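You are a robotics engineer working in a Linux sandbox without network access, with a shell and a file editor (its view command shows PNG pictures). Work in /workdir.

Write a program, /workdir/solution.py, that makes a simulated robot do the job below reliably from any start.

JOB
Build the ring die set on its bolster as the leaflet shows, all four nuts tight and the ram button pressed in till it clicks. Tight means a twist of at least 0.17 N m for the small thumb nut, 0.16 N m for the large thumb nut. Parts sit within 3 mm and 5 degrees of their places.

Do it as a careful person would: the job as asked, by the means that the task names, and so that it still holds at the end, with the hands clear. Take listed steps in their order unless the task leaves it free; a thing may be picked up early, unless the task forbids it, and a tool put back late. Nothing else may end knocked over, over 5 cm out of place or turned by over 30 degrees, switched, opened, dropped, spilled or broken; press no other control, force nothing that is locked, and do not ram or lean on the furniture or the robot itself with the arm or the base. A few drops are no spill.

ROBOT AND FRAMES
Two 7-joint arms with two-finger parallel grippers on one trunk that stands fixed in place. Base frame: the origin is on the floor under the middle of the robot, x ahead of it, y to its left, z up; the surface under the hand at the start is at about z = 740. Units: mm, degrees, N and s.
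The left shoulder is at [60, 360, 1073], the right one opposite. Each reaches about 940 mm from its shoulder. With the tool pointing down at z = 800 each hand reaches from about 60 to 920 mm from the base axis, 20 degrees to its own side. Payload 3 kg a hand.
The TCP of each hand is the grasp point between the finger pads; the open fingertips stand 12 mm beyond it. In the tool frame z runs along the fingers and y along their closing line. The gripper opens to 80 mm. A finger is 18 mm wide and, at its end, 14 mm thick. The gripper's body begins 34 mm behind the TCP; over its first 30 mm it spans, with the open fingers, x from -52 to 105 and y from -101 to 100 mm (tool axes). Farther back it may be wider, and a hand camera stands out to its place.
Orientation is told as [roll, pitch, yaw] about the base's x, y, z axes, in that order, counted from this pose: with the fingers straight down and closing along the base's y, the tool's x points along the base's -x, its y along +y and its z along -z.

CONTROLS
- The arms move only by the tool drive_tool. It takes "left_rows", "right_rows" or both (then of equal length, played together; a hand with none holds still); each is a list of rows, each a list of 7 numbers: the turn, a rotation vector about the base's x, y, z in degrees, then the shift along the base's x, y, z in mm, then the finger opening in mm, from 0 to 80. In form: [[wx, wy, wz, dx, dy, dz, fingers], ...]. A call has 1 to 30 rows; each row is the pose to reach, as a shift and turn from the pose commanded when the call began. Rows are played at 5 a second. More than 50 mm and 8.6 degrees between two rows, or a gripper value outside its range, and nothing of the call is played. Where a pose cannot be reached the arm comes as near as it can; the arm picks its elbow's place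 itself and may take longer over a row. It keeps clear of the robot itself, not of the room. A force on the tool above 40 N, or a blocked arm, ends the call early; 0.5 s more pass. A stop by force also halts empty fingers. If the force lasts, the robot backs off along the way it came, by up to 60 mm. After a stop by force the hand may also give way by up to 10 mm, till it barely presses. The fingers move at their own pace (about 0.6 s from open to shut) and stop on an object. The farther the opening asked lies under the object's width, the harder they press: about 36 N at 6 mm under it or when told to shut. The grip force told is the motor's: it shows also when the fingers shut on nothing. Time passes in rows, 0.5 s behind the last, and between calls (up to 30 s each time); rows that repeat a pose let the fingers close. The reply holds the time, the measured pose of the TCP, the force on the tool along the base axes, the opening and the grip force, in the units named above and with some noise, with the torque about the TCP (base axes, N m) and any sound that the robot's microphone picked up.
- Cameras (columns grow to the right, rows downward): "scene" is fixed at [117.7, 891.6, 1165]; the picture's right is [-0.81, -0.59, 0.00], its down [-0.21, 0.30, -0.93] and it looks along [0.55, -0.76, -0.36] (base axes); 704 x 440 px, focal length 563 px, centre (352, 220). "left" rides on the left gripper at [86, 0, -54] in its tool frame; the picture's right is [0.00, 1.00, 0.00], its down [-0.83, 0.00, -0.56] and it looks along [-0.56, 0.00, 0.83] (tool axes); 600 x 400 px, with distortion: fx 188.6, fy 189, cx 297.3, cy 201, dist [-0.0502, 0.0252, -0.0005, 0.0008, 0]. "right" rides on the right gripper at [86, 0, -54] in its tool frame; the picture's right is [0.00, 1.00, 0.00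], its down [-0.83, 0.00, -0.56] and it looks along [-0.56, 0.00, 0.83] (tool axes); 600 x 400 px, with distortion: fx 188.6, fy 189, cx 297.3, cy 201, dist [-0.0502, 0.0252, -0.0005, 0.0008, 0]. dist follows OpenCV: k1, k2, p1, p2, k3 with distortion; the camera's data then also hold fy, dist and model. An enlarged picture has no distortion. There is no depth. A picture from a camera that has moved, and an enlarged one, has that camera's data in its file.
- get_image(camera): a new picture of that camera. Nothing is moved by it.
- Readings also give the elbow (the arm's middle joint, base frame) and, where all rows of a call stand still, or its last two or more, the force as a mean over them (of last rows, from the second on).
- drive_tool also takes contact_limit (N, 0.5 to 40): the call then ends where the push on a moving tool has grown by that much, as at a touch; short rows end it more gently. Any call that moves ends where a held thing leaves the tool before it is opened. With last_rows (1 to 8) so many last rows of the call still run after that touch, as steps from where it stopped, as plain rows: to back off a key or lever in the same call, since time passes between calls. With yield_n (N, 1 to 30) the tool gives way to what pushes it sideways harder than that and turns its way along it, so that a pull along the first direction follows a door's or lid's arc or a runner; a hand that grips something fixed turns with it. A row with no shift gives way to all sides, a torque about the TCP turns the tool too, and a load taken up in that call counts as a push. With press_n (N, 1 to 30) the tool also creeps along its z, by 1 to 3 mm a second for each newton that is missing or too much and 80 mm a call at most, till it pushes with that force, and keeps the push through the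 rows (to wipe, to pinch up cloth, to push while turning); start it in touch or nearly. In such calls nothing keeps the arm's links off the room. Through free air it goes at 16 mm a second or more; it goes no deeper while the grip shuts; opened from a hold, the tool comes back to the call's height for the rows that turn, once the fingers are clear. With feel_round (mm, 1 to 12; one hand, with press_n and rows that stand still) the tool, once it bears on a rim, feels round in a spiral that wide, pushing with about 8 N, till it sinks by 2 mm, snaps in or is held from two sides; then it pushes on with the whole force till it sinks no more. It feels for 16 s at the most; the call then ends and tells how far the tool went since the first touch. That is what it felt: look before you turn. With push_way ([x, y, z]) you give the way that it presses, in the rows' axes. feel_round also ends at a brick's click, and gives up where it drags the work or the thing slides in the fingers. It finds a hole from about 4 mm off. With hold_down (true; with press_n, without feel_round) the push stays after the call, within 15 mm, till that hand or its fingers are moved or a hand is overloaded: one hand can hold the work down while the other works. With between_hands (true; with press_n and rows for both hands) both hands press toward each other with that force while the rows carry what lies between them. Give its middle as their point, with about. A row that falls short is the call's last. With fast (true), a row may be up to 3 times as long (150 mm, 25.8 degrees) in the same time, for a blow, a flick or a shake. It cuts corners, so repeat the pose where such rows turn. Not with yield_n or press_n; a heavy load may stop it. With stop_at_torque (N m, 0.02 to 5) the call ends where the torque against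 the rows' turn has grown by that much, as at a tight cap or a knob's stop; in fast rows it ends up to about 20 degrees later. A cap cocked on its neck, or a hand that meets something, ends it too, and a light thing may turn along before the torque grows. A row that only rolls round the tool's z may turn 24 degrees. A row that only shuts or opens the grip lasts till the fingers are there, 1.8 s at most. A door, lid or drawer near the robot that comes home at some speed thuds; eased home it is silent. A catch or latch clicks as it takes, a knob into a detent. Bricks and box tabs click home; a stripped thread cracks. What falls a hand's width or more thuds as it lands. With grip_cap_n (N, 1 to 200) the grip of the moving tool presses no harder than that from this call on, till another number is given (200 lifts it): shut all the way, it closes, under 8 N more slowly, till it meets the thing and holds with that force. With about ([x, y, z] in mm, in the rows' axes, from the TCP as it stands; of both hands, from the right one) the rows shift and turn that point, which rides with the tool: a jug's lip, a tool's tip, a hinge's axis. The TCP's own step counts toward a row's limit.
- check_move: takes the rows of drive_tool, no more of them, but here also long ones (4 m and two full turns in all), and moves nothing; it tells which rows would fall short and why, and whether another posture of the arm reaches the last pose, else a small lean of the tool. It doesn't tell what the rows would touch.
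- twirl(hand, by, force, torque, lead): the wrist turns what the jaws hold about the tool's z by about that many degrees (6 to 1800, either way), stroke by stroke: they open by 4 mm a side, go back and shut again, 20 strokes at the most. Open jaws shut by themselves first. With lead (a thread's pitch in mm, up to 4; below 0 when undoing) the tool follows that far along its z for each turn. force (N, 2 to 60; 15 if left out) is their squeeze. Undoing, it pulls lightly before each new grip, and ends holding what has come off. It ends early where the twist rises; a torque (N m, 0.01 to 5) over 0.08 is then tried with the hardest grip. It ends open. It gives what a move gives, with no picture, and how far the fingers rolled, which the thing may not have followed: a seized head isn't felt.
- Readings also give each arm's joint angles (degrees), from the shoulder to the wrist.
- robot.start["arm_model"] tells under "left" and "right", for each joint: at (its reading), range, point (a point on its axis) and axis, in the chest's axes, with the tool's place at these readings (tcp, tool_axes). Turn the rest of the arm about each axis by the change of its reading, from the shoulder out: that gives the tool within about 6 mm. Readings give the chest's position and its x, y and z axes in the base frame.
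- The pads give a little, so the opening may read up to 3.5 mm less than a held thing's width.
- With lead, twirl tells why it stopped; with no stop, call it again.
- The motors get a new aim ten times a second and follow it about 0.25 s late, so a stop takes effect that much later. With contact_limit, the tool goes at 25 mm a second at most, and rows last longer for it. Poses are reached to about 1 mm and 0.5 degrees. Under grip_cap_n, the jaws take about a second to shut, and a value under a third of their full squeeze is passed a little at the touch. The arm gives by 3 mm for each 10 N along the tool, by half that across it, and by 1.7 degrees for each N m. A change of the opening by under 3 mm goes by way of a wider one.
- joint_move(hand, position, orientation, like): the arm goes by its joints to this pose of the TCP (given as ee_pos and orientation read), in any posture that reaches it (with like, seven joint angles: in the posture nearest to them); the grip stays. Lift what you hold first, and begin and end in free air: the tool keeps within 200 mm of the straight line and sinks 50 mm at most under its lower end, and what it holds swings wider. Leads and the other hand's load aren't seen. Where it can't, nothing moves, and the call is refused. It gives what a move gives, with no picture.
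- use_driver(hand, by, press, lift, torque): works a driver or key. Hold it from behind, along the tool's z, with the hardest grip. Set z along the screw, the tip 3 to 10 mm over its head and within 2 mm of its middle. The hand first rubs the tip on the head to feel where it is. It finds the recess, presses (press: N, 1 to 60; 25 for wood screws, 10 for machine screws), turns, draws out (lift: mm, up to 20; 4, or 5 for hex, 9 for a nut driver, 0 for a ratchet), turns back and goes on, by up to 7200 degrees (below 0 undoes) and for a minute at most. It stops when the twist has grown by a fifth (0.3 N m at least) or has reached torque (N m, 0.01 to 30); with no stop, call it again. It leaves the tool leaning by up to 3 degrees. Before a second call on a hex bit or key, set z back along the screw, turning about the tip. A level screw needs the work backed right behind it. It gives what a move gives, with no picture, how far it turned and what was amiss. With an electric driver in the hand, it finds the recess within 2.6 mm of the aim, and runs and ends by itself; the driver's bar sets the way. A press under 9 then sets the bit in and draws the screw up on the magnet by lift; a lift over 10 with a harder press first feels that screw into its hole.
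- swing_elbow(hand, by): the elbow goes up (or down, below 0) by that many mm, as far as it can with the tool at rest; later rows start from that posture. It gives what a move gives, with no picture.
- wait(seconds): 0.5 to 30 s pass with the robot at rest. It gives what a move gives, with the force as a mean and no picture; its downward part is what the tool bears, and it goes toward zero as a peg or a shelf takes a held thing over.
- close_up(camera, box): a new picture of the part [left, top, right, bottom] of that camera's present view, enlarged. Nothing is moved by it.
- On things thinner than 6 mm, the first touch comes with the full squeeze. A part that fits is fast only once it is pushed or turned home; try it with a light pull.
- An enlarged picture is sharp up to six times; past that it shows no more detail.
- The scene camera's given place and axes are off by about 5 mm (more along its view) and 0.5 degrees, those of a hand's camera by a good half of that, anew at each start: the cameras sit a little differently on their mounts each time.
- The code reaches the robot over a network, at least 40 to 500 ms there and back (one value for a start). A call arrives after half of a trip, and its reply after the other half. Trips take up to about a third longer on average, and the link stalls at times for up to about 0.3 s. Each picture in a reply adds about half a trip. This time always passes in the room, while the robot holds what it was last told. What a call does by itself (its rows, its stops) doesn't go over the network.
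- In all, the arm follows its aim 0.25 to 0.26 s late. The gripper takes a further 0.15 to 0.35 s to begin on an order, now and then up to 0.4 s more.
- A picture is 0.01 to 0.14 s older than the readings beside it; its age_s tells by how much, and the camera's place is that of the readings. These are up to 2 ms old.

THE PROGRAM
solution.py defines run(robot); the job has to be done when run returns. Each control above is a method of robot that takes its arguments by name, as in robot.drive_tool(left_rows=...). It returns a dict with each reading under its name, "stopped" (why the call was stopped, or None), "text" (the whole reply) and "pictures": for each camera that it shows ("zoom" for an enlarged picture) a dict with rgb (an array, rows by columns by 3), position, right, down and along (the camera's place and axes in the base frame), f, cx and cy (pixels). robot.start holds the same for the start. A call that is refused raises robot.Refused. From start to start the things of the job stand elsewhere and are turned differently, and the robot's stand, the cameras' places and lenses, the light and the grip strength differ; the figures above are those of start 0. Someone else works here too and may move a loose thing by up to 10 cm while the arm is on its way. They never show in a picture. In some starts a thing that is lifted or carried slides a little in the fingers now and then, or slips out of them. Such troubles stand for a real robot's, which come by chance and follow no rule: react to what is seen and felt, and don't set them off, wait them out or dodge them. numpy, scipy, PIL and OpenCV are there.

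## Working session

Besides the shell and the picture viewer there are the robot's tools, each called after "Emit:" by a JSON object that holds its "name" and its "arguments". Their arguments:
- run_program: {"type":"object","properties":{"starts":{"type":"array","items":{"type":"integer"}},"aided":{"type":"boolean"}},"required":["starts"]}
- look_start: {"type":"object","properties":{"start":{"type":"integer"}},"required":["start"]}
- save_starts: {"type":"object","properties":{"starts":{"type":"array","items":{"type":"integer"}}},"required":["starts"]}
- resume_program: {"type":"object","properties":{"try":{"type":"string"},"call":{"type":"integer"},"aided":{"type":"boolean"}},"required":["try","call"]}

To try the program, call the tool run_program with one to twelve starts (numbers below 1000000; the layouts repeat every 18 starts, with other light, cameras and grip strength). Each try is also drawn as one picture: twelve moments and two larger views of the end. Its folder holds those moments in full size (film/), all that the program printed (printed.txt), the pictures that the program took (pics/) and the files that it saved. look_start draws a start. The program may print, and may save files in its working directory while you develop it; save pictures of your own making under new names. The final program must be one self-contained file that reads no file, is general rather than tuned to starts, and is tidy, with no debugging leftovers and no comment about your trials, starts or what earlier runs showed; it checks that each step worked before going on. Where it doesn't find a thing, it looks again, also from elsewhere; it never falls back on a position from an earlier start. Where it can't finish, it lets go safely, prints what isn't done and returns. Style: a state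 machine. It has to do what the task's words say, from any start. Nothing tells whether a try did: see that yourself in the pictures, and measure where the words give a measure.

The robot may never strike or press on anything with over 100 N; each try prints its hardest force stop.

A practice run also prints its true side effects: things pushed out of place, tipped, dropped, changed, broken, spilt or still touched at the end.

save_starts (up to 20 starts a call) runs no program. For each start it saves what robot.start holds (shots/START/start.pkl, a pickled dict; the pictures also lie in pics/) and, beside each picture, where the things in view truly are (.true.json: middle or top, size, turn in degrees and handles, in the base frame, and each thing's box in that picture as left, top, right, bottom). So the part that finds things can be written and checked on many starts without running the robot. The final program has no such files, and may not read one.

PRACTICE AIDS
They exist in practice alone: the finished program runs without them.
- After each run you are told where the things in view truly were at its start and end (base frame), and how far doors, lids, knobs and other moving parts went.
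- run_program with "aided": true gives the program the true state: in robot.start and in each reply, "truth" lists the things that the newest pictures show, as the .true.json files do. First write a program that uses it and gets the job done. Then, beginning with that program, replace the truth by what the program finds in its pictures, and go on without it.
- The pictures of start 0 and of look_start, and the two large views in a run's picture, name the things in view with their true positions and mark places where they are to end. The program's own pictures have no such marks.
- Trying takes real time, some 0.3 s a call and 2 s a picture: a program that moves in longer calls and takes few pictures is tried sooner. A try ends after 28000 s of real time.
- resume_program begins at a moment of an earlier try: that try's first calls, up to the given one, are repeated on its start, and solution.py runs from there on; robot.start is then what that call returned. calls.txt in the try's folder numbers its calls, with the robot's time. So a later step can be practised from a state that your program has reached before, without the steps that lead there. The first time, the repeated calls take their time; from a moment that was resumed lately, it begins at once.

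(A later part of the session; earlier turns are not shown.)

Emit:
{"name": "run_program", "arguments": {"starts": [180,181,183,185,186,191,193,197]}}

```text
start 180: the program ran to its end; ended at 2940 s after 1064 calls; force stops 0; side effects: none; picture: runs/019_start180/film.png
truly, at the start (base frame, mm): core rod middle [774.0, 157.0, 779.0], turned 131.0 degrees; pressure pad middle [585.0, -55.0, 745.0], turned -176.0 degrees; lower punch middle [550.0, 169.0, 765.0], turned 115.0 degrees; clamp strap middle [449.0, 154.0, 744.0], turned -10.0 degrees; die spring middle [724.0, -150.0, 761.0], turned 67.0 degrees; guide bush middle [642.0, -312.0, 748.0], turned -84.0 degrees; stop collar middle [797.0, 100.0, 757.0], turned -147.0 degrees; die spring middle [746.0, 5.0, 761.0], turned 35.0 degrees; guide bush middle [634.0, 0.0, 748.0], turned 70.0 degrees; stop collar middle [609.0, -209.0, 757.0], turned 107.0 degrees; die plate middle [663.0, 322.0, 746.0], turned 65.0 degrees; ring die middle [685.0, -74.0, 752.0], turned 17.0 degrees; top plate middle [540.0, 490.0, 745.0], turned -5.0 degrees; upper punch middle [787.0, -53.0, 764.0], turned -87.0 degrees; ram button middle [737.0, -255.0, 771.0], turned 169.0 degrees; small thumb nut middle [504.0, -71.0, 748.0], turned 63.0 degrees
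truly, at the end (base frame, mm): core rod middle [666.0, 135.0, 792.0], turned 163.0 degrees; pressure pad middle [666.0, 135.0, 765.0], turned -173.0 degrees; lower punch middle [666.0, 135.0, 795.0], turned 111.0 degrees; clamp strap middle [665.0, 134.0, 782.0], turned -90.0 degrees; die spring middle [665.0, 77.0, 781.0], turned 55.0 degrees; guide bush middle [665.0, 77.0, 810.0], turned -104.0 degrees; stop collar middle [665.0, 193.0, 836.0], turned -149.0 degrees; die spring middle [665.0, 193.0, 781.0], turned 18.0 degrees; guide bush middle [665.0, 193.0, 810.0], turned 71.0 degrees; stop collar middle [665.0, 77.0, 836.0], turned 86.0 degrees; die plate middle [666.0, 135.0, 813.0], turned -90.0 degrees; ring die middle [666.0, 135.0, 819.0], turned -7.0 degrees; top plate middle [666.0, 135.0, 858.0], turned -90.0 degrees; upper punch middle [666.0, 136.0, 851.0], turned -83.0 degrees; ram button middle [666.0, 136.0, 878.0], turned 166.0 degrees; small thumb nut middle [711.0, 135.0, 793.0], turned 23.0 degrees
The small thumb nut stands a twist of 0.27 N m.
The small thumb nut stands a twist of 0.27 N m.
The large thumb nut stands a twist of 0.47 N m.
The large thumb nut stands a twist of 0.26 N m.
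Cannot go on: too many tries at the ram button
Not done: ram button.

start 181: the program ran to its end; ended at 4082 s after 1597 calls; force stops 0; side effects: none; picture: runs/019_start181/film.png
truly, at the start (base frame, mm): core rod middle [465.0, -46.0, 779.0], turned 11.0 degrees; pressure pad middle [487.0, 7.0, 745.0], turned -92.0 degrees; lower punch middle [486.0, 94.0, 765.0], turned 149.0 degrees; clamp strap middle [676.0, 238.0, 744.0], turned -125.0 degrees; die spring middle [555.0, -170.0, 761.0], turned -16.0 degrees; guide bush middle [788.0, -167.0, 748.0], turned 67.0 degrees; stop collar middle [732.0, 37.0, 757.0], turned 44.0 degrees; die spring middle [678.0, -53.0, 761.0], turned 95.0 degrees; guide bush middle [405.0, -155.0, 748.0], turned 66.0 degrees; stop collar middle [425.0, 89.0, 757.0], turned -8.0 degrees; die plate middle [506.0, 235.0, 746.0], turned -16.0 degrees; ring die middle [685.0, -167.0, 752.0], turned 50.0 degrees; top plate middle [463.0, 492.0, 745.0], turned -73.0 degrees; upper punch middle [667.0, -103.0, 764.0], turned -2.0 degrees; ram button middle [622.0, -275.0, 771.0], turned -166.0 degrees; small thumb nut middle [779.0, -274.0, 748.0], turned -147.0 degrees
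truly, at the end (base frame, mm): core rod middle [616.0, 86.0, 792.0], turned -28.0 degrees; pressure pad middle [616.0, 86.0, 765.0], turned -110.0 degrees; lower punch middle [616.0, 86.0, 795.0], turned 147.0 degrees; clamp strap middle [615.0, 86.0, 782.0], turned -90.0 degrees; die spring middle [615.0, 27.0, 781.0], turned -16.0 degrees; guide bush middle [615.0, 143.0, 810.0], turned 67.0 degrees; stop collar middle [615.0, 143.0, 836.0], turned 44.0 degrees; die spring middle [615.0, 143.0, 781.0], turned 95.0 degrees; guide bush middle [615.0, 27.0, 810.0], turned 70.0 degrees; stop collar middle [615.0, 28.0, 836.0], turned -8.0 degrees; die plate middle [615.0, 86.0, 813.0], turned 90.0 degrees; ring die middle [616.0, 86.0, 819.0], turned 10.0 degrees; top plate middle [616.0, 86.0, 858.0], turned -90.0 degrees; upper punch middle [616.0, 86.0, 851.0], turned -9.0 degrees; ram button middle [616.0, 86.0, 878.0], turned -166.0 degrees; small thumb nut middle [661.0, 85.0, 793.0], turned 162.0 degrees
The small thumb nut stands a twist of 0.28 N m.
The small thumb nut stands a twist of 0.26 N m.
The large thumb nut stands a twist of 0.29 N m.
The large thumb nut stands a twist of 0.32 N m.
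Cannot go on: too many tries at the ram button
Not done: ram button.

start 183: the program ran to its end; ended at 2530 s after 938 calls; force stops 0; side effects: none; picture: runs/019_start183/film.png
truly, at the start (base frame, mm): core rod middle [658.0, -432.0, 779.0], turned 157.0 degrees; pressure pad middle [695.0, -273.0, 745.0], turned 36.0 degrees; lower punch middle [435.0, -273.0, 765.0], turned 22.0 degrees; clamp strap middle [536.0, 235.0, 744.0], turned 92.0 degrees; die spring middle [520.0, 7.0, 761.0], turned -2.0 degrees; guide bush middle [397.0, 76.0, 748.0], turned 103.0 degrees; stop collar middle [535.0, -90.0, 757.0], turned 43.0 degrees; die spring middle [404.0, -151.0, 761.0], turned -10.0 degrees; guide bush middle [723.0, -201.0, 748.0], turned -47.0 degrees; stop collar middle [717.0, -88.0, 757.0], turned 105.0 degrees; die plate middle [736.0, 175.0, 746.0], turned 84.0 degrees; ring die middle [490.0, 95.0, 752.0], turned -60.0 degrees; top plate middle [739.0, 444.0, 745.0], turned 146.0 degrees; upper punch middle [791.0, -193.0, 764.0], turned 159.0 degrees; ram button middle [522.0, -239.0, 771.0], turned -143.0 degrees; small thumb nut middle [751.0, 3.0, 748.0], turned 130.0 degrees
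truly, at the end (base frame, mm): core rod middle [616.0, 86.0, 792.0], turned -154.0 degrees; pressure pad middle [616.0, 85.0, 765.0], turned 33.0 degrees; lower punch middle [616.0, 86.0, 795.0], turned 13.0 degrees; clamp strap middle [615.0, 85.0, 782.0], turned 90.0 degrees; die spring middle [615.0, 142.0, 781.0], turned -7.0 degrees; guide bush middle [615.0, 143.0, 810.0], turned 111.0 degrees; stop collar middle [615.0, 143.0, 836.0], turned 40.0 degrees; die spring middle [615.0, 27.0, 781.0], turned -8.0 degrees; guide bush middle [615.0, 27.0, 810.0], turned -47.0 degrees; stop collar middle [615.0, 27.0, 836.0], turned 124.0 degrees; die plate middle [615.0, 85.0, 813.0], turned 90.0 degrees; ring die middle [616.0, 86.0, 819.0], turned -74.0 degrees; top plate middle [616.0, 85.0, 858.0], turned 90.0 degrees; upper punch middle [616.0, 86.0, 851.0], turned 155.0 degrees; ram button middle [616.0, 86.0, 878.0], turned -140.0 degrees; small thumb nut middle [661.0, 85.0, 793.0], turned 64.0 degrees
The small thumb nut stands a twist of 0.33 N m.
The small thumb nut stands a twist of 0.32 N m.
The guide bush slipped out of the fingers.
The large thumb nut stands a twist of 0.26 N m.
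The large thumb nut stands a twist of 0.41 N m.
The upper punch slipped out of the fingers.
Cannot go on: too many tries at the ram button
Not done: ram button.

start 185: the program ran to its end; ended at 1048 s after 243 calls; force stops 0; side effects: none; picture: runs/019_start185/film.png
truly, at the start (base frame, mm): core rod middle [804.0, -344.0, 779.0], turned -79.0 degrees; pressure pad middle [534.0, -162.0, 745.0], turned 174.0 degrees; lower punch middle [587.0, -349.0, 765.0], turned -152.0 degrees; clamp strap middle [889.0, 294.0, 744.0], turned 144.0 degrees; die spring middle [643.0, -295.0, 761.0], turned -106.0 degrees; guide bush middle [474.0, -15.0, 748.0], turned 132.0 degrees; stop collar middle [682.0, -226.0, 757.0], turned -168.0 degrees; die spring middle [486.0, -258.0, 761.0], turned -51.0 degrees; guide bush middle [431.0, -348.0, 748.0], turned -21.0 degrees; stop collar middle [650.0, -158.0, 757.0], turned -101.0 degrees; die plate middle [655.0, 246.0, 746.0], turned -10.0 degrees; ring die middle [446.0, -174.0, 752.0], turned 11.0 degrees; top plate middle [610.0, 432.0, 745.0], turned -168.0 degrees; upper punch middle [620.0, -234.0, 764.0], turned -157.0 degrees; ram button middle [576.0, -439.0, 771.0], turned -161.0 degrees; small thumb nut middle [746.0, -18.0, 748.0], turned -144.0 degrees
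truly, at the end (base frame, mm): core rod middle [610.0, -19.0, 768.0], turned -42.0 degrees; pressure pad middle [534.0, -162.0, 745.0], turned 174.0 degrees; lower punch middle [587.0, -349.0, 765.0], turned -152.0 degrees; clamp strap middle [889.0, 294.0, 744.0], turned 144.0 degrees; die spring middle [643.0, -295.0, 761.0], turned -106.0 degrees; guide bush middle [474.0, -15.0, 748.0], turned 132.0 degrees; stop collar middle [682.0, -226.0, 757.0], turned -168.0 degrees; die spring middle [486.0, -258.0, 761.0], turned -51.0 degrees; guide bush middle [431.0, -348.0, 748.0], turned -21.0 degrees; stop collar middle [650.0, -158.0, 757.0], turned -101.0 degrees; die plate middle [655.0, 246.0, 746.0], turned -10.0 degrees; ring die middle [446.0, -174.0, 752.0], turned 11.0 degrees; top plate middle [610.0, 432.0, 745.0], turned -168.0 degrees; upper punch middle [620.0, -234.0, 764.0], turned -157.0 degrees; ram button middle [576.0, -439.0, 771.0], turned -161.0 degrees; small thumb nut middle [746.0, -18.0, 748.0], turned -144.0 degrees
Cannot go on: the core rod cannot be gripped where it is
Not done: core rod, pressure pad, lower punch, clamp strap, small thumb nut, small thumb nut, die spring, die spring, guide bush, guide bush, die plate, ring die, stop collar, stop collar, top plate, large thumb nut, large thumb nut, upper punch, ram button.

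start 186: the program ran to its end; ended at 2428 s after 1011 calls; force stops 0; side effects: none; picture: runs/019_start186/film.png
truly, at the start (base frame, mm): core rod middle [721.0, -179.0, 779.0], turned 169.0 degrees; pressure pad middle [898.0, -174.0, 745.0], turned -39.0 degrees; lower punch middle [466.0, 128.0, 765.0], turned -151.0 degrees; clamp strap middle [663.0, 274.0, 744.0], turned -88.0 degrees; die spring middle [666.0, -51.0, 761.0], turned -65.0 degrees; guide bush middle [607.0, -117.0, 748.0], turned 5.0 degrees; stop collar middle [510.0, -69.0, 757.0], turned -43.0 degrees; die spring middle [732.0, 126.0, 761.0], turned -120.0 degrees; guide bush middle [750.0, -376.0, 748.0], turned -81.0 degrees; stop collar middle [550.0, -320.0, 757.0], turned 87.0 degrees; die plate middle [419.0, 268.0, 746.0], turned -114.0 degrees; ring die middle [656.0, -315.0, 752.0], turned -150.0 degrees; top plate middle [557.0, 442.0, 745.0], turned 0.0 degrees; upper punch middle [470.0, -277.0, 764.0], turned 58.0 degrees; ram button middle [582.0, -228.0, 771.0], turned -150.0 degrees; small thumb nut middle [457.0, -155.0, 748.0], turned -81.0 degrees
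truly, at the end (base frame, mm): core rod middle [616.0, 85.0, 792.0], turned -143.0 degrees; pressure pad middle [615.0, 85.0, 765.0], turned -72.0 degrees; lower punch middle [616.0, 85.0, 795.0], turned -154.0 degrees; clamp strap middle [615.0, 84.0, 782.0], turned -90.0 degrees; die spring middle [615.0, 27.0, 781.0], turned -61.0 degrees; guide bush middle [615.0, 143.0, 810.0], turned 4.0 degrees; stop collar middle [615.0, 142.0, 836.0], turned -41.0 degrees; die spring middle [616.0, 143.0, 781.0], turned -122.0 degrees; guide bush middle [615.0, 27.0, 810.0], turned -60.0 degrees; stop collar middle [615.0, 26.0, 836.0], turned 90.0 degrees; die plate middle [615.0, 85.0, 813.0], turned -90.0 degrees; ring die middle [616.0, 86.0, 819.0], turned -110.0 degrees; top plate middle [616.0, 85.0, 858.0], turned -90.0 degrees; upper punch middle [616.0, 86.0, 851.0], turned 58.0 degrees; ram button middle [616.0, 86.0, 878.0], turned -151.0 degrees; small thumb nut middle [569.0, 85.0, 793.0], turned -154.0 degrees
The small thumb nut stands a twist of 0.26 N m.
The small thumb nut stands a twist of 0.28 N m.
The large thumb nut stands a twist of 0.38 N m.
The large thumb nut stands a twist of 0.28 N m.
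Cannot go on: too many tries at the ram button
Not done: ram button.

start 191: the program ran to its end; ended at 2461 s after 960 calls; force stops 0; side effects: none; picture: runs/019_start191/film.png
truly, at the start (base frame, mm): core rod middle [372.0, -23.0, 779.0], turned 67.0 degrees; pressure pad middle [688.0, -264.0, 745.0], turned 172.0 degrees; lower punch middle [583.0, -53.0, 765.0], turned -35.0 degrees; clamp strap middle [752.0, 67.0, 744.0], turned -170.0 degrees; die spring middle [482.0, -347.0, 761.0], turned -179.0 degrees; guide bush middle [511.0, 154.0, 748.0], turned 107.0 degrees; stop collar middle [638.0, -152.0, 757.0], turned 62.0 degrees; die spring middle [642.0, -88.0, 761.0], turned 134.0 degrees; guide bush middle [857.0, -256.0, 748.0], turned 0.0 degrees; stop collar middle [382.0, -241.0, 757.0], turned 115.0 degrees; die plate middle [374.0, 198.0, 746.0], turned -161.0 degrees; ring die middle [735.0, -422.0, 752.0], turned 92.0 degrees; top plate middle [703.0, 254.0, 745.0], turned -25.0 degrees; upper punch middle [758.0, -192.0, 764.0], turned -67.0 degrees; ram button middle [552.0, -227.0, 771.0], turned 174.0 degrees; small thumb nut middle [781.0, -240.0, 748.0], turned -175.0 degrees
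truly, at the end (base frame, mm): core rod middle [616.0, 85.0, 792.0], turned 104.0 degrees; pressure pad middle [616.0, 85.0, 765.0], turned -140.0 degrees; lower punch middle [616.0, 86.0, 795.0], turned -39.0 degrees; clamp strap middle [616.0, 85.0, 782.0], turned -90.0 degrees; die spring middle [615.0, 27.0, 781.0], turned 180.0 degrees; guide bush middle [615.0, 143.0, 810.0], turned 110.0 degrees; stop collar middle [615.0, 143.0, 836.0], turned 65.0 degrees; die spring middle [615.0, 142.0, 781.0], turned 128.0 degrees; guide bush middle [615.0, 27.0, 810.0], turned 21.0 degrees; stop collar middle [615.0, 27.0, 836.0], turned 117.0 degrees; die plate middle [615.0, 86.0, 813.0], turned -90.0 degrees; ring die middle [616.0, 86.0, 819.0], turned 131.0 degrees; top plate middle [616.0, 85.0, 858.0], turned -90.0 degrees; upper punch middle [616.0, 86.0, 851.0], turned -68.0 degrees; ram button middle [616.0, 86.0, 878.0], turned 172.0 degrees; small thumb nut middle [661.0, 85.0, 793.0], turned -150.0 degrees
The small thumb nut stands a twist of 0.26 N m.
The small thumb nut stands a twist of 0.27 N m.
The large thumb nut stands a twist of 0.53 N m.
The large thumb nut stands a twist of 0.31 N m.
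Cannot go on: too many tries at the ram button
Not done: ram button.

start 193: the program ran to its end; ended at 2726 s after 1174 calls; force stops 0; side effects: none; picture: runs/019_start193/film.png
truly, at the start (base frame, mm): core rod middle [916.0, -220.0, 779.0], turned -19.0 degrees; pressure pad middle [489.0, 100.0, 745.0], turned -164.0 degrees; lower punch middle [707.0, -25.0, 765.0], turned -64.0 degrees; clamp strap middle [507.0, 209.0, 744.0], turned -170.0 degrees; die spring middle [861.0, -159.0, 761.0], turned 74.0 degrees; guide bush middle [610.0, 218.0, 748.0], turned -42.0 degrees; stop collar middle [841.0, 28.0, 757.0], turned 157.0 degrees; die spring middle [767.0, 9.0, 761.0], turned -131.0 degrees; guide bush middle [572.0, -252.0, 748.0], turned 15.0 degrees; stop collar middle [638.0, 0.0, 757.0], turned 49.0 degrees; die plate middle [781.0, 415.0, 746.0], turned 16.0 degrees; ring die middle [481.0, -192.0, 752.0], turned 128.0 degrees; top plate middle [567.0, 523.0, 745.0], turned 99.0 degrees; upper punch middle [696.0, -209.0, 764.0], turned 173.0 degrees; ram button middle [794.0, -278.0, 771.0], turned -179.0 degrees; small thumb nut middle [553.0, -52.0, 748.0], turned 2.0 degrees
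truly, at the end (base frame, mm): core rod middle [716.0, 134.0, 792.0], turned 31.0 degrees; pressure pad middle [715.0, 134.0, 765.0], turned -149.0 degrees; lower punch middle [716.0, 134.0, 795.0], turned -51.0 degrees; clamp strap middle [716.0, 135.0, 782.0], turned -90.0 degrees; die spring middle [715.0, 77.0, 781.0], turned 116.0 degrees; guide bush middle [716.0, 193.0, 810.0], turned -23.0 degrees; stop collar middle [715.0, 76.0, 836.0], turned 167.0 degrees; die spring middle [715.0, 193.0, 781.0], turned -143.0 degrees; guide bush middle [715.0, 77.0, 810.0], turned 32.0 degrees; stop collar middle [716.0, 193.0, 836.0], turned 68.0 degrees; die plate middle [715.0, 134.0, 813.0], turned -90.0 degrees; ring die middle [716.0, 134.0, 819.0], turned 167.0 degrees; top plate middle [716.0, 134.0, 858.0], turned 90.0 degrees; upper punch middle [716.0, 134.0, 851.0], turned 166.0 degrees; ram button middle [716.0, 134.0, 878.0], turned -179.0 degrees; small thumb nut middle [669.0, 135.0, 793.0], turned -37.0 degrees
The small thumb nut stands a twist of 0.26 N m.
The small thumb nut stands a twist of 0.29 N m.
The die spring slipped out of the fingers.
The large thumb nut stands a twist of 0.41 N m.
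The large thumb nut stands a twist of 0.27 N m.
Cannot go on: too many tries at the ram button
Not done: ram button.

start 197: the program ran to its end; ended at 359 s after 164 calls; force stops 0; side effects: none; picture: runs/019_start197/film.png
truly, at the start (base frame, mm): core rod middle [959.0, -308.0, 779.0], turned 144.0 degrees; pressure pad middle [801.0, 81.0, 745.0], turned -94.0 degrees; lower punch middle [801.0, -24.0, 765.0], turned 126.0 degrees; clamp strap middle [828.0, 402.0, 744.0], turned -71.0 degrees; die spring middle [440.0, -398.0, 761.0], turned 143.0 degrees; guide bush middle [674.0, -103.0, 748.0], turned 173.0 degrees; stop collar middle [416.0, -66.0, 757.0], turned -69.0 degrees; die spring middle [477.0, -190.0, 761.0], turned -34.0 degrees; guide bush middle [488.0, -50.0, 748.0], turned 60.0 degrees; stop collar middle [722.0, -395.0, 757.0], turned -7.0 degrees; die plate middle [439.0, 123.0, 746.0], turned 67.0 degrees; ring die middle [746.0, -460.0, 752.0], turned -118.0 degrees; top plate middle [590.0, 338.0, 745.0], turned -163.0 degrees; upper punch middle [747.0, -176.0, 764.0], turned 64.0 degrees; ram button middle [732.0, -260.0, 771.0], turned 175.0 degrees; small thumb nut middle [733.0, -339.0, 748.0], turned -59.0 degrees
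truly, at the end (base frame, mm): core rod middle [665.0, 35.0, 791.0], turned 155.0 degrees; pressure pad middle [665.0, 35.0, 765.0], turned -108.0 degrees; lower punch middle [801.0, -24.0, 765.0], turned 126.0 degrees; clamp strap middle [828.0, 402.0, 744.0], turned -71.0 degrees; die spring middle [440.0, -398.0, 761.0], turned 143.0 degrees; guide bush middle [674.0, -103.0, 748.0], turned 173.0 degrees; stop collar middle [416.0, -66.0, 757.0], turned -69.0 degrees; die spring middle [477.0, -190.0, 761.0], turned -34.0 degrees; guide bush middle [488.0, -50.0, 748.0], turned 60.0 degrees; stop collar middle [722.0, -395.0, 757.0], turned -7.0 degrees; die plate middle [439.0, 123.0, 746.0], turned 67.0 degrees; ring die middle [746.0, -460.0, 752.0], turned -118.0 degrees; top plate middle [590.0, 338.0, 745.0], turned -163.0 degrees; upper punch middle [747.0, -176.0, 764.0], turned 64.0 degrees; ram button middle [732.0, -260.0, 771.0], turned 175.0 degrees; small thumb nut middle [733.0, -339.0, 748.0], turned -59.0 degrees
The pressure pad slipped out of the fingers.
Cannot go on: the lower punch cannot be gripped where it is
Not done: lower punch, clamp strap, small thumb nut, small thumb nut, die spring, die spring, guide bush, guide bush, die plate, ring die, stop collar, stop collar, top plate, large thumb nut, large thumb nut, upper punch, ram button.
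```

```bash
cd /workdir/runs; cut -c1-220 019_start180/log.txt | awk '/== top plate/{f=1} f' | head -120
```

```text
== top plate [539.7 489.8] tilt 0 t 1865.5
hover left direct True cost 1.85 yaw -4.58 lean 0 score 0.92 [-0.19 -0.08 -0.00] room [25.0 25.0]
gripped 44 44 F [-0.32 -0.33 0.56] miss [-0.76 -0.11 -0.50]
in hand 0.93 [-0.11 -0.21 -0.04]
carried 44 yaw -89.97 room [25.0 25.0]
in hand 0.86 [-0.03 0.04 0.14]
slide [-0.02 0.05 0.14] [0.08 -0.07 -0.08]
KEYS {'stopped in row 12 (left hand)': "the force on the tool changed by as much as was asked; the commanded pose now lies on the row's line, as far along as the tool got"}
lowered stopped in row 12 (l off [-0.22 0.45 -0.10] level 113.5 F [0.20 0.40 -1.8]
placed 0.89 [-0.26 0.25 -0.19] set()
== large thumb nut [546.4 247.7] tilt 0 t 1905
hover left direct True cost 0.15 yaw -75 lean 0 score 0.65 [-0.71 0.18 0.00] room [25.0 25.0]
gripped 30.9 30.8 F [-0.02 0.09 0.25] miss [0.24 -0.99 0.20]
in hand 0.74 [-0.03 -0.02 -0.46]
carried 30.9 yaw -74.97 room [6.2 25.0]
in hand 0.73 [-0.01 -0.05 0.09]
slide [-0.07 -0.05 0.09] [-0.03 0.43 -0.00]
KEYS {'stopped in row 8 (left hand)': "the force on the tool changed by as much as was asked; the commanded pose now lies on the row's line, as far along as the tool got"}
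lowered stopped in row 8 (le off [0.30 0.33 7.9] level 131.5 F [0.80 1.1 0.00]
arc -141.7 -6.7 from 131.5
strokes 131.03 twist -0.05 F [3.5 1.0 -0.20] 30.5 None t 1938.3
strokes 130.56 twist 0 F [1.9 3.1 -0.10] 31.6 None t 1943.5
strokes 130.1 twist -0.01 F [7.3 1.9 0.40] 30.6 None t 1948.7
strokes 129.63 twist 0.02 F [1.5 3.1 -0.40] 31.4 None t 1954.5
strokes 129.16 twist -0.01 F [4.3 3.9 -0.50] 30.9 None t 1960.1
strokes 128.69 twist 0.04 F [4.5 2.5 0.30] 31.8 None t 1965.3
strokes 128.22 twist -0.01 F [3.6 3.6 0.40] 30.8 None t 1970.7
strokes 127.75 twist -0.08 F [6.0 3.8 -0.30] 31.6 None t 1976.5
strokes 127.28 twist -0.02 F [4.4 1.4 -0.50] 30.7 None t 1982
strokes 126.81 twist 0.02 F [1.4 3.0 -0.10] 31.5 None t 1987.3
strokes 126.35 twist -0.01 F [3.1 1.7 -0.20] 30.6 None t 1992.4
strokes 125.88 twist -0.03 F [3.8 2.6 0.20] 31.7 None t 1997.4
strokes 125.41 twist -0.06 F [3.6 1.1 0.00] 30.8 None t 2003
strokes 124.94 twist 0.03 F [6.6 1.9 0.20] 31.7 None t 2008.2
strokes 124.47 twist 0.01 F [4.4 2.9 -0.50] 30.6 None t 2014
strokes 124 twist 0.05 F [-1.7 0.40 0.40] 30.7 None t 2019.9
strokes 123.53 twist 0.02 F [0.00 1.4 -0.90] 31.4 None t 2025.7
strokes 123.06 twist 0.08 F [-4.2 -0.30 0.90] 31.4 None t 2031.7
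TIGHT [0.45 0.47] [0.59 3.1 0.04]
placed 0.7 [-0.03 -0.05 0.15] set()
== large thumb nut [829.2 329.3] tilt 0 t 2043.7
hover left direct True cost 0.04 yaw -7.5 lean 0 score 0.67 [-0.04 -0.50 0.00] room [25.0 20.7]
gripped 30.7 30.8 F [-0.13 -0.24 0.27] miss [-0.04 -0.46 0.30]
in hand 0.78 [-0.02 -0.04 -0.42]
carried 30.7 yaw -9.97 room [6.3 25.0]
in hand 0.73 [-0.02 -0.01 0.18]
slide [-0.09 -0.03 0.18] [-0.11 0.47 0.00]
lowered stopped in row 8 (le off [-0.51 0.09 8.1] level 131.7 F [0.30 0.20 0.10]
arc -76.9 58.1 from 131.7
strokes 131.23 twist -0.02 F [-2.3 -0.60 -1.1] 31.5 None t 2080.1
strokes 130.76 twist -0.03 F [2.6 -1.5 0.50] 31.5 None t 2085.1
strokes 130.29 twist -0.04 F [-2.9 -1.7 3.8] 30.6 None t 2090.2
strokes 129.83 twist -0.06 F [0.80 -1.5 -2.9] 31.7 None t 2095.9
strokes 129.36 twist -0.03 F [-3.1 -1.3 0.10] 30.9 None t 2101
strokes 128.89 twist -0.02 F [3.5 -3.5 0.00] 31.5 None t 2106.4
strokes 128.42 twist -0.03 F [-0.30 -3.6 -0.60] 30.7 None t 2111.8
strokes 127.95 twist 0 F [3.6 -5.2 -0.50] 31.5 None t 2117
strokes 127.48 twist -0.01 F [2.3 -2.3 0.40] 30.8 None t 2122.4
strokes 127.01 twist -0.05 F [3.6 -4.4 0.10] 31.6 None t 2127.7
strokes 126.54 twist -0.07 F [2.0 -3.0 -0.40] 30.9 None t 2133.1
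strokes 126.08 twist 0 F [3.1 -1.4 -0.20] 31.7 None t 2138.5
strokes 125.61 twist -0.01 F [-0.20 -3.2 0.50] 30.5 None t 2143.5
strokes 125.14 twist 0 F [3.5 -1.0 -0.10] 31.7 None t 2148.6
strokes 124.67 twist -0.06 F [1.2 -2.9 -0.60] 30.5 None t 2154
strokes 124.2 twist -0.12 F [1.7 -2.0 0.30] 31.1 None t 2158.9
strokes 123.73 twist 0.16 F [-0.70 -2.1 0.20] 31.3 None t 2165.3
TIGHT [0.16 0.22 0.25 0.30 0.23 0.28 0.26] [-0.22 -0.67 2.9]
placed 0.72 [0.08 -0.10 0.19] set()
== upper punch [786.6 -52.7] tilt 0 t 2187.2
unconfirmed right [786.6 -52.7 791.0] yaw -0 lean [0.00 -0.00 0.00] 5 right hand would fall short: row 4, 5 (row 4: joint 1 at its end (1 is at the shoulder); short by 31.0 mm and 0.0 degrees; another posture of the arm 
unconfirmed right [786.6 -52.7 791.0] yaw -7.5 lean [0.00 -0.00 0.00] 5 right hand would fall short: row 4, 5 (row 4: joint 1 at its end (1 is at the shoulder); short by 31.0 mm and 0.0 degrees; another posture of the ar
unconfirmed right [786.6 -52.7 791.0] yaw 7.5 lean [0.00 -0.00 0.00] 5 right hand would fall short: row 4, 5 (row 4: joint 1 at its end (1 is at the shoulder); short by 31.0 mm and 0.0 degrees; another posture of the arm
unconfirmed right [786.6 -52.7 791.0] yaw -15 lean [0.00 -0.00 0.00] 5 right hand would fall short: row 4, 5 (row 4: joint 1 at its end (1 is at the shoulder); short by 31.0 mm and 1.0 degrees; another posture of the arm
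unconfirmed right [786.6 -52.7 791.0] yaw 15 lean [0.00 -0.00 0.00] 5 right hand would fall short: row 4, 5 (row 4: joint 1 at its end (1 is at the shoulder); short by 31.0 mm and 1.0 degrees; another posture of the arm 
unconfirmed right [786.6 -52.7 791.0] yaw -22.5 lean [0.00 -0.00 0.00] 5 right hand would fall short: row 4, 5 (row 4: joint 1 at its end (1 is at the shoulder); short by 31.0 mm and 1.0 degrees; another posture of the a
unconfirmed right [786.6 -52.7 791.0] yaw 22.5 lean [0.00 -0.00 0.00] 5 right hand would fall short: row 4, 5 (row 4: joint 1 at its end (1 is at the shoulder); short by 31.0 mm and 1.0 degrees; another posture of the ar
unconfirmed right [786.6 -52.7 791.0] yaw -30 lean [0.00 -0.00 0.00] 5 right hand would fall short: row 4, 5 (row 4: joint 1 at its end (1 is at the shoulder); short by 31.0 mm and 2.0 degrees; another posture of the arm
unconfirmed right [786.6 -52.7 791.0] yaw 30 lean [0.00 -0.00 0.00] 5 right hand would fall short: row 4, 5 (row 4: joint 1 at its end (1 is at the shoulder); short by 31.0 mm and 2.0 degrees; another posture of the arm 
unconfirmed right [786.6 -52.7 791.0] yaw -37.5 lean [0.00 -0.00 0.00] 5 right hand would fall short: row 4, 5 (row 4: joint 1 at its end (1 is at the shoulder); short by 32.0 mm and 2.0 degrees; no clear posture reaches
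unconfirmed right [786.6 -52.7 791.0] yaw 37.5 lean [0.00 -0.00 0.00] 5 right hand would fall short: row 4, 5 (row 4: joint 1 at its end (1 is at the shoulder); short by 31.0 mm and 2.0 degrees; another posture of the ar
unconfirmed right [786.6 -52.7 791.0] yaw -45 lean [0.00 -0.00 0.00] 5 right hand would fall short: row 4, 5 (row 4: joint 1 at its end (1 is at the shoulder); short by 32.0 mm and 2.0 degrees; no clear posture reaches t
unconfirmed right [786.6 -52.7 791.0] yaw 45 lean [0.00 -0.00 0.00] 5 right hand would fall short: row 4, 5 (row 4: joint 1 at its end (1 is at the shoulder); short by 30.0 mm and 2.0 degrees; another posture of the arm 
unconfirmed right [786.6 -52.7 791.0] yaw 52.5 lean [0.00 -0.00 0.00] 5 right hand would fall short: row 4, 5 (row 4: joint 1 at its end (1 is at the shoulder); short by 30.0 mm and 3.0 degrees; another posture of the ar
unconfirmed right [786.6 -52.7 791.0] yaw -52.5 lean [0.00 -0.00 0.00] 5 right hand would fall short: row 4, 5 (row 4: joint 1 at its end (1 is at the shoulder); short by 32.0 mm and 3.0 degrees; no clear posture reaches
unconfirmed right [786.6 -52.7 791.0] yaw 60 lean [0.00 -0.00 0.00] 5 right hand would fall short: row 4, 5 (row 4: joint 1 at its end (1 is at the shoulder); short by 31.0 mm and 3.0 degrees; another posture of the arm 
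unconfirmed right [786.6 -52.7 791.0] yaw 67.5 lean [0.00 -0.00 0.00] 5 right hand would fall short: row 4, 5 (row 4: joint 1 at its end (1 is at the shoulder); short by 31.0 mm and 4.0 degrees; another posture of the ar
unconfirmed right [786.6 -52.7 791.0] yaw 75 lean [0.00 -0.00 0.00] 5 right hand would fall short: row 4, 5 (row 4: joint 1 at its end (1 is at the shoulder); short by 31.0 mm and 4.0 degrees; another posture of the arm 
unconfirmed right [786.6 -52.7 791.0] yaw 82.5 lean [0.00 -0.00 0.00] 5 right hand would fall short: row 4, 5 (row 4: joint 1 at its end (1 is at the shoulder); short by 31.0 mm and 4.0 degrees; another posture of the ar
unconfirmed right [786.6 -52.7 791.0] yaw 90 lean [0.00 -0.00 0.00] 5 right hand would fall short: row 4, 5 (row 4: joint 1 at its end (1 is at the shoulder); short by 31.0 mm and 5.0 degrees; another posture of the arm 
unconfirmed right [786.6 -52.7 791.0] yaw 97.5 lean [0.00 -0.00 0.00] 5 right hand would fall short: row 4, 5 (row 4: joint 1 at its end (1 is at the shoulder); short by 31.0 mm and 5.0 degrees; another posture of the ar
unconfirmed right [786.6 -52.7 791.0] yaw 105 lean [0.00 -0.00 0.00] 5 right hand would fall short: row 4, 5 (row 4: joint 1 at its end (1 is at the shoulder); short by 31.0 mm and 6.0 degrees; another posture of the arm
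unconfirmed right [786.6 -52.7 791.0] yaw 112.5 lean [0.00 -0.00 0.00] 5 right hand would fall short: row 4, 5 (row 4: joint 1 at its end (1 is at the shoulder); short by 29.0 mm and 5.0 degrees; another posture of the a
unconfirmed right [786.6 -52.7 791.0] yaw 120 lean [0.00 -0.00 0.00] 6 right hand would fall short: row 5, 6 (row 5: joint 1 at its end (1 is at the shoulder); short by 29.0 mm and 6.0 degrees; another posture of the arm
unconfirmed right [786.6 -52.7 791.0] yaw 127.5 lean [0.00 -0.00 0.00] 6 right hand would fall short: row 5, 6 (row 5: joint 1 at its end (1 is at the shoulder); short by 29.0 mm and 6.0 degrees; another posture of the a
hover right direct False cost 0.75 yaw -0 lean 5 score 0.76 [0.52 -0.49 -0.00] room [25.0 25.0]
gripped 27.2 27.92 F [-0.13 0.04 0.22] miss [-1.5 -1.2 -1.7]
in hand 0.84 [0.02 0.25 -0.09]
spot [567.3 -150.4 790.0] yaw 0 lean 5 tilt 0 cost 0
KEYS {'stopped in row 9 (right hand)': "the force on the tool changed by as much as was asked; the commanded pose now lies on the row's line, as far along as the tool got"}
put down stopped in row 9 (right hand): the force [-0.75 -0.93 -0.10] [0.40 -0.30 0.10]
SEARCH [568.0 -151.4] 65 2 ['upper punch'] upper punch [567.8 -151.0 775.3] 0 0.69
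== upper punch [567.8 -151.0] tilt 0 t 2248.9
hover right direct True cost 0.03 yaw 142.5 lean 0 score 0.78 [-0.41 0.14 -0.00] room [25.0 25.0]
gripped 27 27.92 F [-0.16 0.11 0.05] miss [0.18 0.05 0.90]
in hand 0.8 [-0.02 -0.15 0.35]
carried 27 yaw 145.03 room [2.9 25.0]
in hand 0.85 [-0.03 -0.06 -0.03]
slide [0.06 -0.03 -0.03] [0.06 -0.14 0.00]
lowered None off [-0.04 0.04 -0.10] level 86.5 F [-1.1 -1.1 4.5]
placed 0.9 [-0.15 -0.03 -0.43] set()
== ram button [736.6 -255.1] tilt 0 t 2285.6
hover right direct True cost 8.85 yaw 146.25 lean 0 score 0.87 [0.67 -0.55 0.00] room [2.6 25.0]
gripped 24.8 25.11 F [0.11 -0.04 0.14] miss [-0.55 -0.66 -0.00]
in hand 0.68 [-0.01 -0.07 -0.10]
carried 24.8 yaw 145.03 room [3.0 25.0]
in hand 0.75 [-0.05 -0.01 -0.06]
slide [0.15 -0.04 -0.06] [-0.11 -0.88 0.00]
KEYS {'heard': 'snap', 'stopped in row 7 (right hand)': "the force on the tool changed by as much as was asked; the commanded pose now lies on the row's line, as far along as the tool got"}
SOUND heard: snap
lowered stopped in row 7 (ri off [0.87 0.48 0.40] level 127.6 F [0.00 -0.20 0.20]
```

```bash
cd /workdir/runs; cut -c1-200 019_start180/log.txt | awk '/== ram button/{f=1} f' | head -30; for k in 180 181 183 186 191 193; do echo "--- $k"; grep -n "SOUND\|^== ram" 019_start$k/log.txt | cut -c1-150 | head; grep -c unconfirmed 019_start$k/log.txt; done
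```

```text
== ram button [736.6 -255.1] tilt 0 t 2285.6
hover right direct True cost 8.85 yaw 146.25 lean 0 score 0.87 [0.67 -0.55 0.00] room [2.6 25.0]
gripped 24.8 25.11 F [0.11 -0.04 0.14] miss [-0.55 -0.66 -0.00]
in hand 0.68 [-0.01 -0.07 -0.10]
carried 24.8 yaw 145.03 room [3.0 25.0]
in hand 0.75 [-0.05 -0.01 -0.06]
slide [0.15 -0.04 -0.06] [-0.11 -0.88 0.00]
KEYS {'heard': 'snap', 'stopped in row 7 (right hand)': "the force on the tool changed by as much as was asked; the commanded pose now lies on the row's line, as far along as the tool got"}
SOUND heard: snap
lowered stopped in row 7 (ri off [0.87 0.48 0.40] level 127.6 F [0.00 -0.20 0.20]
placed 0.76 [0.04 -0.12 0.42] set()
KEYS {'stopped in row 10 (right hand)': "the force on the tool changed by as much as was asked; the commanded pose now lies on the row's line, as far along as the tool got"}
touch [-0.67 -0.26 0.78] [-0.20 -0.40 0.60] stopped in row 10 (right hand): the force on the tool changed by as much as was asked; the commanded pose now lies on the row's line, as far along as the to
press 12 [-0.07 0.54 0.98] [-2.6 -2.5 11.1] None set()
press 20 [0.03 0.54 0.98] [-3.7 -4.0 19.3] None set()
press 30 [0.13 0.64 0.98] [-7.1 -6.9 29.1] None set()
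placed 0.73 [0.22 0.26 -0.31] set()
touch [-0.98 1.2 1.9] [0.40 -0.40 0.80] stopped in row 9 (right hand): the force on the tool changed by as much as was asked; the commanded pose now lies on the row's line, as far along as the tool go
press 12 [-0.68 1.4 1.8] [-3.6 -1.5 11.1] None set()
press 20 [-0.48 1.6 1.8] [-6.6 -4.0 18.9] None set()
press 30 [-0.58 1.8 1.8] [-7.7 -5.5 28.8] None set()
placed 0.63 [0.22 0.32 -0.39] set()
touch [0.52 1.0 1.7] [0.30 -0.20 -1.0] stopped in row 9 (right hand): the force on the tool changed by as much as was asked; the commanded pose now lies on the row's line, as far along as the tool got
press 12 [0.42 1.1 1.6] [-1.5 0.09 11.0] None set()
press 20 [0.62 1.1 1.6] [-3.5 -1.8 19.2] None set()
press 30 [0.72 1.2 1.6] [-6.7 -4.5 28.8] None set()
placed 0.66 [0.14 0.09 -0.61] set()
touch [1.3 0.81 2.0] [0.20 -0.20 0.50] stopped in row 9 (right hand): the force on the tool changed by as much as was asked; the commanded pose now lies on the row's line, as far along as the tool got
press 12 [1.2 1.0 1.9] [-1.1 -1.5 10.9] None set()
press 20 [1.2 1.0 1.9] [-2.7 -3.1 19.1] None set()
--- 180
320:== ram button [736.6 -255.1] tilt 0 t 2285.6
328:SOUND heard: snap
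25
--- 181
386:== ram button [621.9 -274.2] tilt 0 t 3454.4
394:SOUND heard: snap
0
--- 183
307:== ram button [521.8 -238.6] tilt 0 t 1916.5
315:SOUND heard: snap
0
--- 186
296:== ram button [581.1 -227.5] tilt 0 t 1901
304:SOUND heard: snap
0
--- 191
296:== ram button [551.6 -227.0] tilt 0 t 1906.6
304:SOUND heard: snap
0
--- 193
351:== ram button [794.1 -278.8] tilt 0 t 2095.2
358:== ram button [580.3 -238.8] tilt 0 t 2142
390:== ram button [561.0 -238.9] tilt 0 t 2185.1
422:== ram button [561.0 -238.6] tilt 0 t 2228.3
455:== ram button [561.2 -238.3] tilt 0 t 2272.9
487:== ram button [560.7 -238.8] tilt 0 t 2315.9
519:== ram button [561.2 -238.6] tilt 0 t 2357.1
551:== ram button [560.7 -238.8] tilt 0 t 2400.8
583:== ram button [560.5 -238.1] tilt 0 t 2444.4
591:SOUND heard: snap
203
```

```bash
cd /workdir/runs; for k in 180 181 183 186 191 193; do echo "--- $k"; grep "^==" 019_start$k/log.txt | awk '{printf "%s%s:%d ", substr($2,1,3), substr($3,1,3), $NF} END{print ""}'; done; grep -v "^KEYS" 019_start180/log.txt | cut -c1-170 | awk '/== small/{f=1} f' | head -70
```

```text
--- 180
corrod:119 prepad:176 lowpun:212 clastr:245 smathu:279 smathu:800 diespr:1541 diespr:1582 guibus:1623 guibus:1665 diepla:1708 rindie:1752 stocol:1787 stocol:1821 toppla:1865 larthu:1905 larthu:2043 upppun:2187 upppun:2248 rambut:2285 
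--- 181
corrod:113 prepad:171 lowpun:204 clastr:237 clastr:277 smathu:313 smathu:1766 diespr:2769 diespr:2806 guibus:2843 guibus:2884 diepla:2922 rindie:2958 stocol:2995 stocol:3030 toppla:3064 larthu:3105 larthu:3276 upppun:3420 rambut:3454 
--- 183
corrod:107 prepad:174 lowpun:211 clastr:249 clastr:265 smathu:302 smathu:694 diespr:1151 diespr:1183 guibus:1218 guibus:1245 guibus:1275 diepla:1309 rindie:1348 stocol:1378 stocol:1410 toppla:1445 larthu:1483 larthu:1606 upppun:1758 upppun:1791 upppun:1832 upppun:1878 rambut:1916 
--- 186
corrod:89 prepad:150 prepad:184 lowpun:216 clastr:244 smathu:280 smathu:703 diespr:1295 diespr:1321 guibus:1348 guibus:1376 diepla:1412 rindie:1444 stocol:1475 stocol:1505 toppla:1537 larthu:1569 larthu:1699 larthu:1735 upppun:1866 rambut:1901 
--- 191
corrod:96 prepad:151 lowpun:188 clastr:219 clastr:255 smathu:290 smathu:763 diespr:1250 diespr:1280 guibus:1314 guibus:1342 guibus:1381 diepla:1412 rindie:1443 stocol:1477 stocol:1509 toppla:1542 larthu:1574 larthu:1701 larthu:1740 upppun:1869 rambut:1906 
--- 193
corrod:105 corrod:180 prepad:221 lowpun:251 clastr:282 smathu:320 smathu:805 diespr:1154 diespr:1186 diespr:1223 diespr:1265 guibus:1296 guibus:1330 diepla:1368 rindie:1408 stocol:1442 stocol:1493 stocol:1533 toppla:1566 larthu:1603 larthu:1742 upppun:1891 upppun:1968 upppun:2054 rambut:2095 rambut:2142 rambut:2185 rambut:2228 rambut:2272 rambut:2315 rambut:2357 rambut:2400 rambut:2444 
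== small thumb nut [503.4 -71.0] tilt 0 t 279.9
hover left direct True cost 0 yaw -180 lean 0 score 0.71 [0.54 -0.03 0.00] room [25.0 25.0]
gripped 23.8 23.64 F [-0.04 -0.16 -0.11] miss [-0.08 0.05 -0.50]
in hand 0.67 [-0.05 -0.06 -0.28]
carried 23.8 yaw -179.97 room [5.5 14.4]
in hand 0.76 [-0.03 -0.03 -0.04]
slide [-0.09 -0.05 -0.04] [-0.11 0.43 0.00]
lowered stopped in row 9 (le off [0.49 0.10 6.1] level 52.1 F [-0.20 -0.40 0.50]
arc -192.8 -166.8 from 52.1
strokes 51.74 twist -0.05 F [-0.80 0.40 -0.10] 24.6 None t 321.3
strokes 51.38 twist 0 F [1.5 -0.70 -2.4] 24.4 None t 335.8
strokes 51.02 twist 0.03 F [3.7 -0.20 3.7] 24.1 None t 350.8
strokes 50.66 twist -0.01 F [-3.3 1.5 -0.20] 24.1 None t 365.1
strokes 50.29 twist -0.04 F [0.10 0.90 -0.40] 24.3 None t 379.1
strokes 49.93 twist -0.01 F [-0.20 -1.5 0.00] 23.7 None t 393.6
strokes 49.57 twist 0.02 F [-0.40 0.70 3.1] 24.2 None t 407.3
strokes 49.21 twist 0.01 F [0.20 -0.20 0.10] 24.2 None t 420.9
strokes 48.85 twist -0.03 F [-0.60 -0.40 -0.40] 23.8 None t 434.2
strokes 48.49 twist -0.02 F [1.2 0.10 0.40] 24.5 None t 447.4
strokes 48.13 twist 0.01 F [2.1 -2.5 0.40] 24.2 None t 461.5
strokes 47.77 twist -0.02 F [0.10 0.20 0.60] 24.1 None t 474.9
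strokes 47.41 twist 0.02 F [-0.30 -0.10 -1.6] 24.1 None t 488.9
strokes 47.04 twist -0.03 F [-0.50 -0.30 -0.10] 24.6 None t 503
strokes 46.68 twist 0.02 F [-2.9 1.2 3.3] 23.9 None t 518.4
strokes 46.32 twist 0.01 F [0.40 1.3 0.10] 24.3 None t 532.9
strokes 45.96 twist 0.06 F [-0.70 1.7 0.50] 24.4 None t 546.4
strokes 45.6 twist 0.12 F [0.40 0.70 0.50] 24.5 None t 560.7
not tight [0.21 0.10 0.15 0.13 0.09 0.05 0.03 0.08 0.13 0.20 0.15 0.18 0.22] [1.1 -0.90 0.90]
strokes 45.24 twist 0.22 F [-0.60 -1.1 0.30] 24.1 None t 595.2
not tight [0.19 0.14 0.13 0.12 0.13 0.08 0.13 0.03 -0.06 0.01 0.11 0.08 0.10] [2.9 1.0 0.20]
strokes 44.88 twist 0.05 F [0.00 1.7 -0.10] 24 None t 629.2
not tight [0.21 0.23 0.23 0.05 0.08 0.21 0.12 0.14 0.01 0.14 0.08 0.01 0.10] [-0.70 1.2 -0.40]
strokes 44.52 twist 0.13 F [1.0 -2.6 0.40] 23.9 None t 665
not tight [0.18 0.22 0.18 0.18 0.17 0.24 0.10 0.13 0.18 0.13 0.02 0.13 0.03] [-2.3 2.6 5.0]
strokes 44.16 twist 0.07 F [0.30 0.60 0.60] 23.8 None t 700.7
not tight [0.16 0.32 0.03 0.33 0.00 0.12 0.12 0.16 0.21 0.14 0.11 0.11 0.10 0.11 0.06] [-0.50 1.6 3.7]
strokes 43.79 twist 0.01 F [-0.80 0.10 0.30] 24.3 None t 738
not tight [0.37 0.15 0.20 0.32 0.19 0.30 0.14 0.23 0.20 0.24 0.21 0.26 0.14 0.11 0.27 0.17 0.18 0.13] [-0.10 3.1 -2.8]
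strokes 43.43 twist -0.07 F [-1.2 0.50 1.6] 24.4 None t 781.2
TIGHT [0.26 0.03 0.20 0.27 0.00 0.33 0.27] [0.08 -0.20 0.07]
placed 0.69 [0.06 0.10 -0.32] set()
== small thumb nut [775.7 -370.4] tilt 0 t 800
hover right direct True cost 2.06 yaw -7.5 lean 0 score 0.83 [0.13 -0.42 0.00] room [25.0 23.6]
gripped 23.7 23.64 F [0.01 0.09 -0.06] miss [1.3 2.4 1.1]
in hand 0.74 [-0.05 -0.10 -0.19]
carried 23.7 yaw 0.03 room [7.1 14.0]
in hand 0.65 [-0.01 -0.03 0.18]
slide [0.11 -0.06 0.18] [-0.22 -0.81 0.00]
lowered stopped in row 6 (ri off [1.2 1.5 15.4] level 61.4 F [-0.60 -1.2 -0.40]
felt stopped in row 3 (right hand): it sank and bears again, or is held from two sides; the commanded pose is now the measured one off [0.01 0.26 5.9] F [-1.6 -2.0 5.3]
lowered stopped in row 3 (ri off [0.01 0.26 5.9] level 51.9 F [-0.30 -0.40 0.80]
arc -13 13 from 51.9
strokes 51.54 twist -0.01 F [-1.6 2.8 0.10] 24.1 None t 857.4
strokes 51.18 twist 0.01 F [-3.2 -1.2 1.0] 24.3 None t 871.4
strokes 50.81 twist 0.01 F [4.1 2.5 0.70] 24.5 None t 885.5
strokes 50.45 twist 0.05 F [-0.40 1.8 0.90] 24.1 None t 899.3
strokes 50.09 twist 0.01 F [-0.60 -0.10 0.60] 24.1 None t 913.4
strokes 49.73 twist -0.01 F [0.70 -1.0 1.1] 24.5 None t 927.2
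strokes 49.37 twist -0.03 F [0.30 0.70 0.80] 24 None t 941.4
strokes 49.01 twist -0.03 F [1.1 -0.50 3.4] 24 None t 956
strokes 48.65 twist 0.01 F [-1.0 2.1 4.1] 24.6 None t 970.6
strokes 48.29 twist -0.02 F [0.90 -0.70 -0.90] 23.9 None t 984.9
strokes 47.93 twist 0 F [0.70 0.70 0.00] 23.9 None t 998.5
strokes 47.56 twist -0.06 F [-0.90 0.00 2.2] 24.4 None t 1012.2
strokes 47.2 twist -0.03 F [-0.20 0.20 0.40] 24.1 None t 1026.4
strokes 46.84 twist -0.05 F [-1.0 2.3 -0.10] 24.1 None t 1039.9
strokes 46.48 twist 0.04 F [-2.5 0.00 -0.30] 24.3 None t 1052.8
strokes 46.12 twist 0.02 F [-1.2 1.8 -0.40] 24 None t 1066.6
strokes 45.76 twist -0.04 F [-0.40 2.4 0.10] 23.8 None t 1080.6
strokes 45.4 twist -0.03 F [-0.80 0.10 0.80] 24.2 None t 1095.4
```

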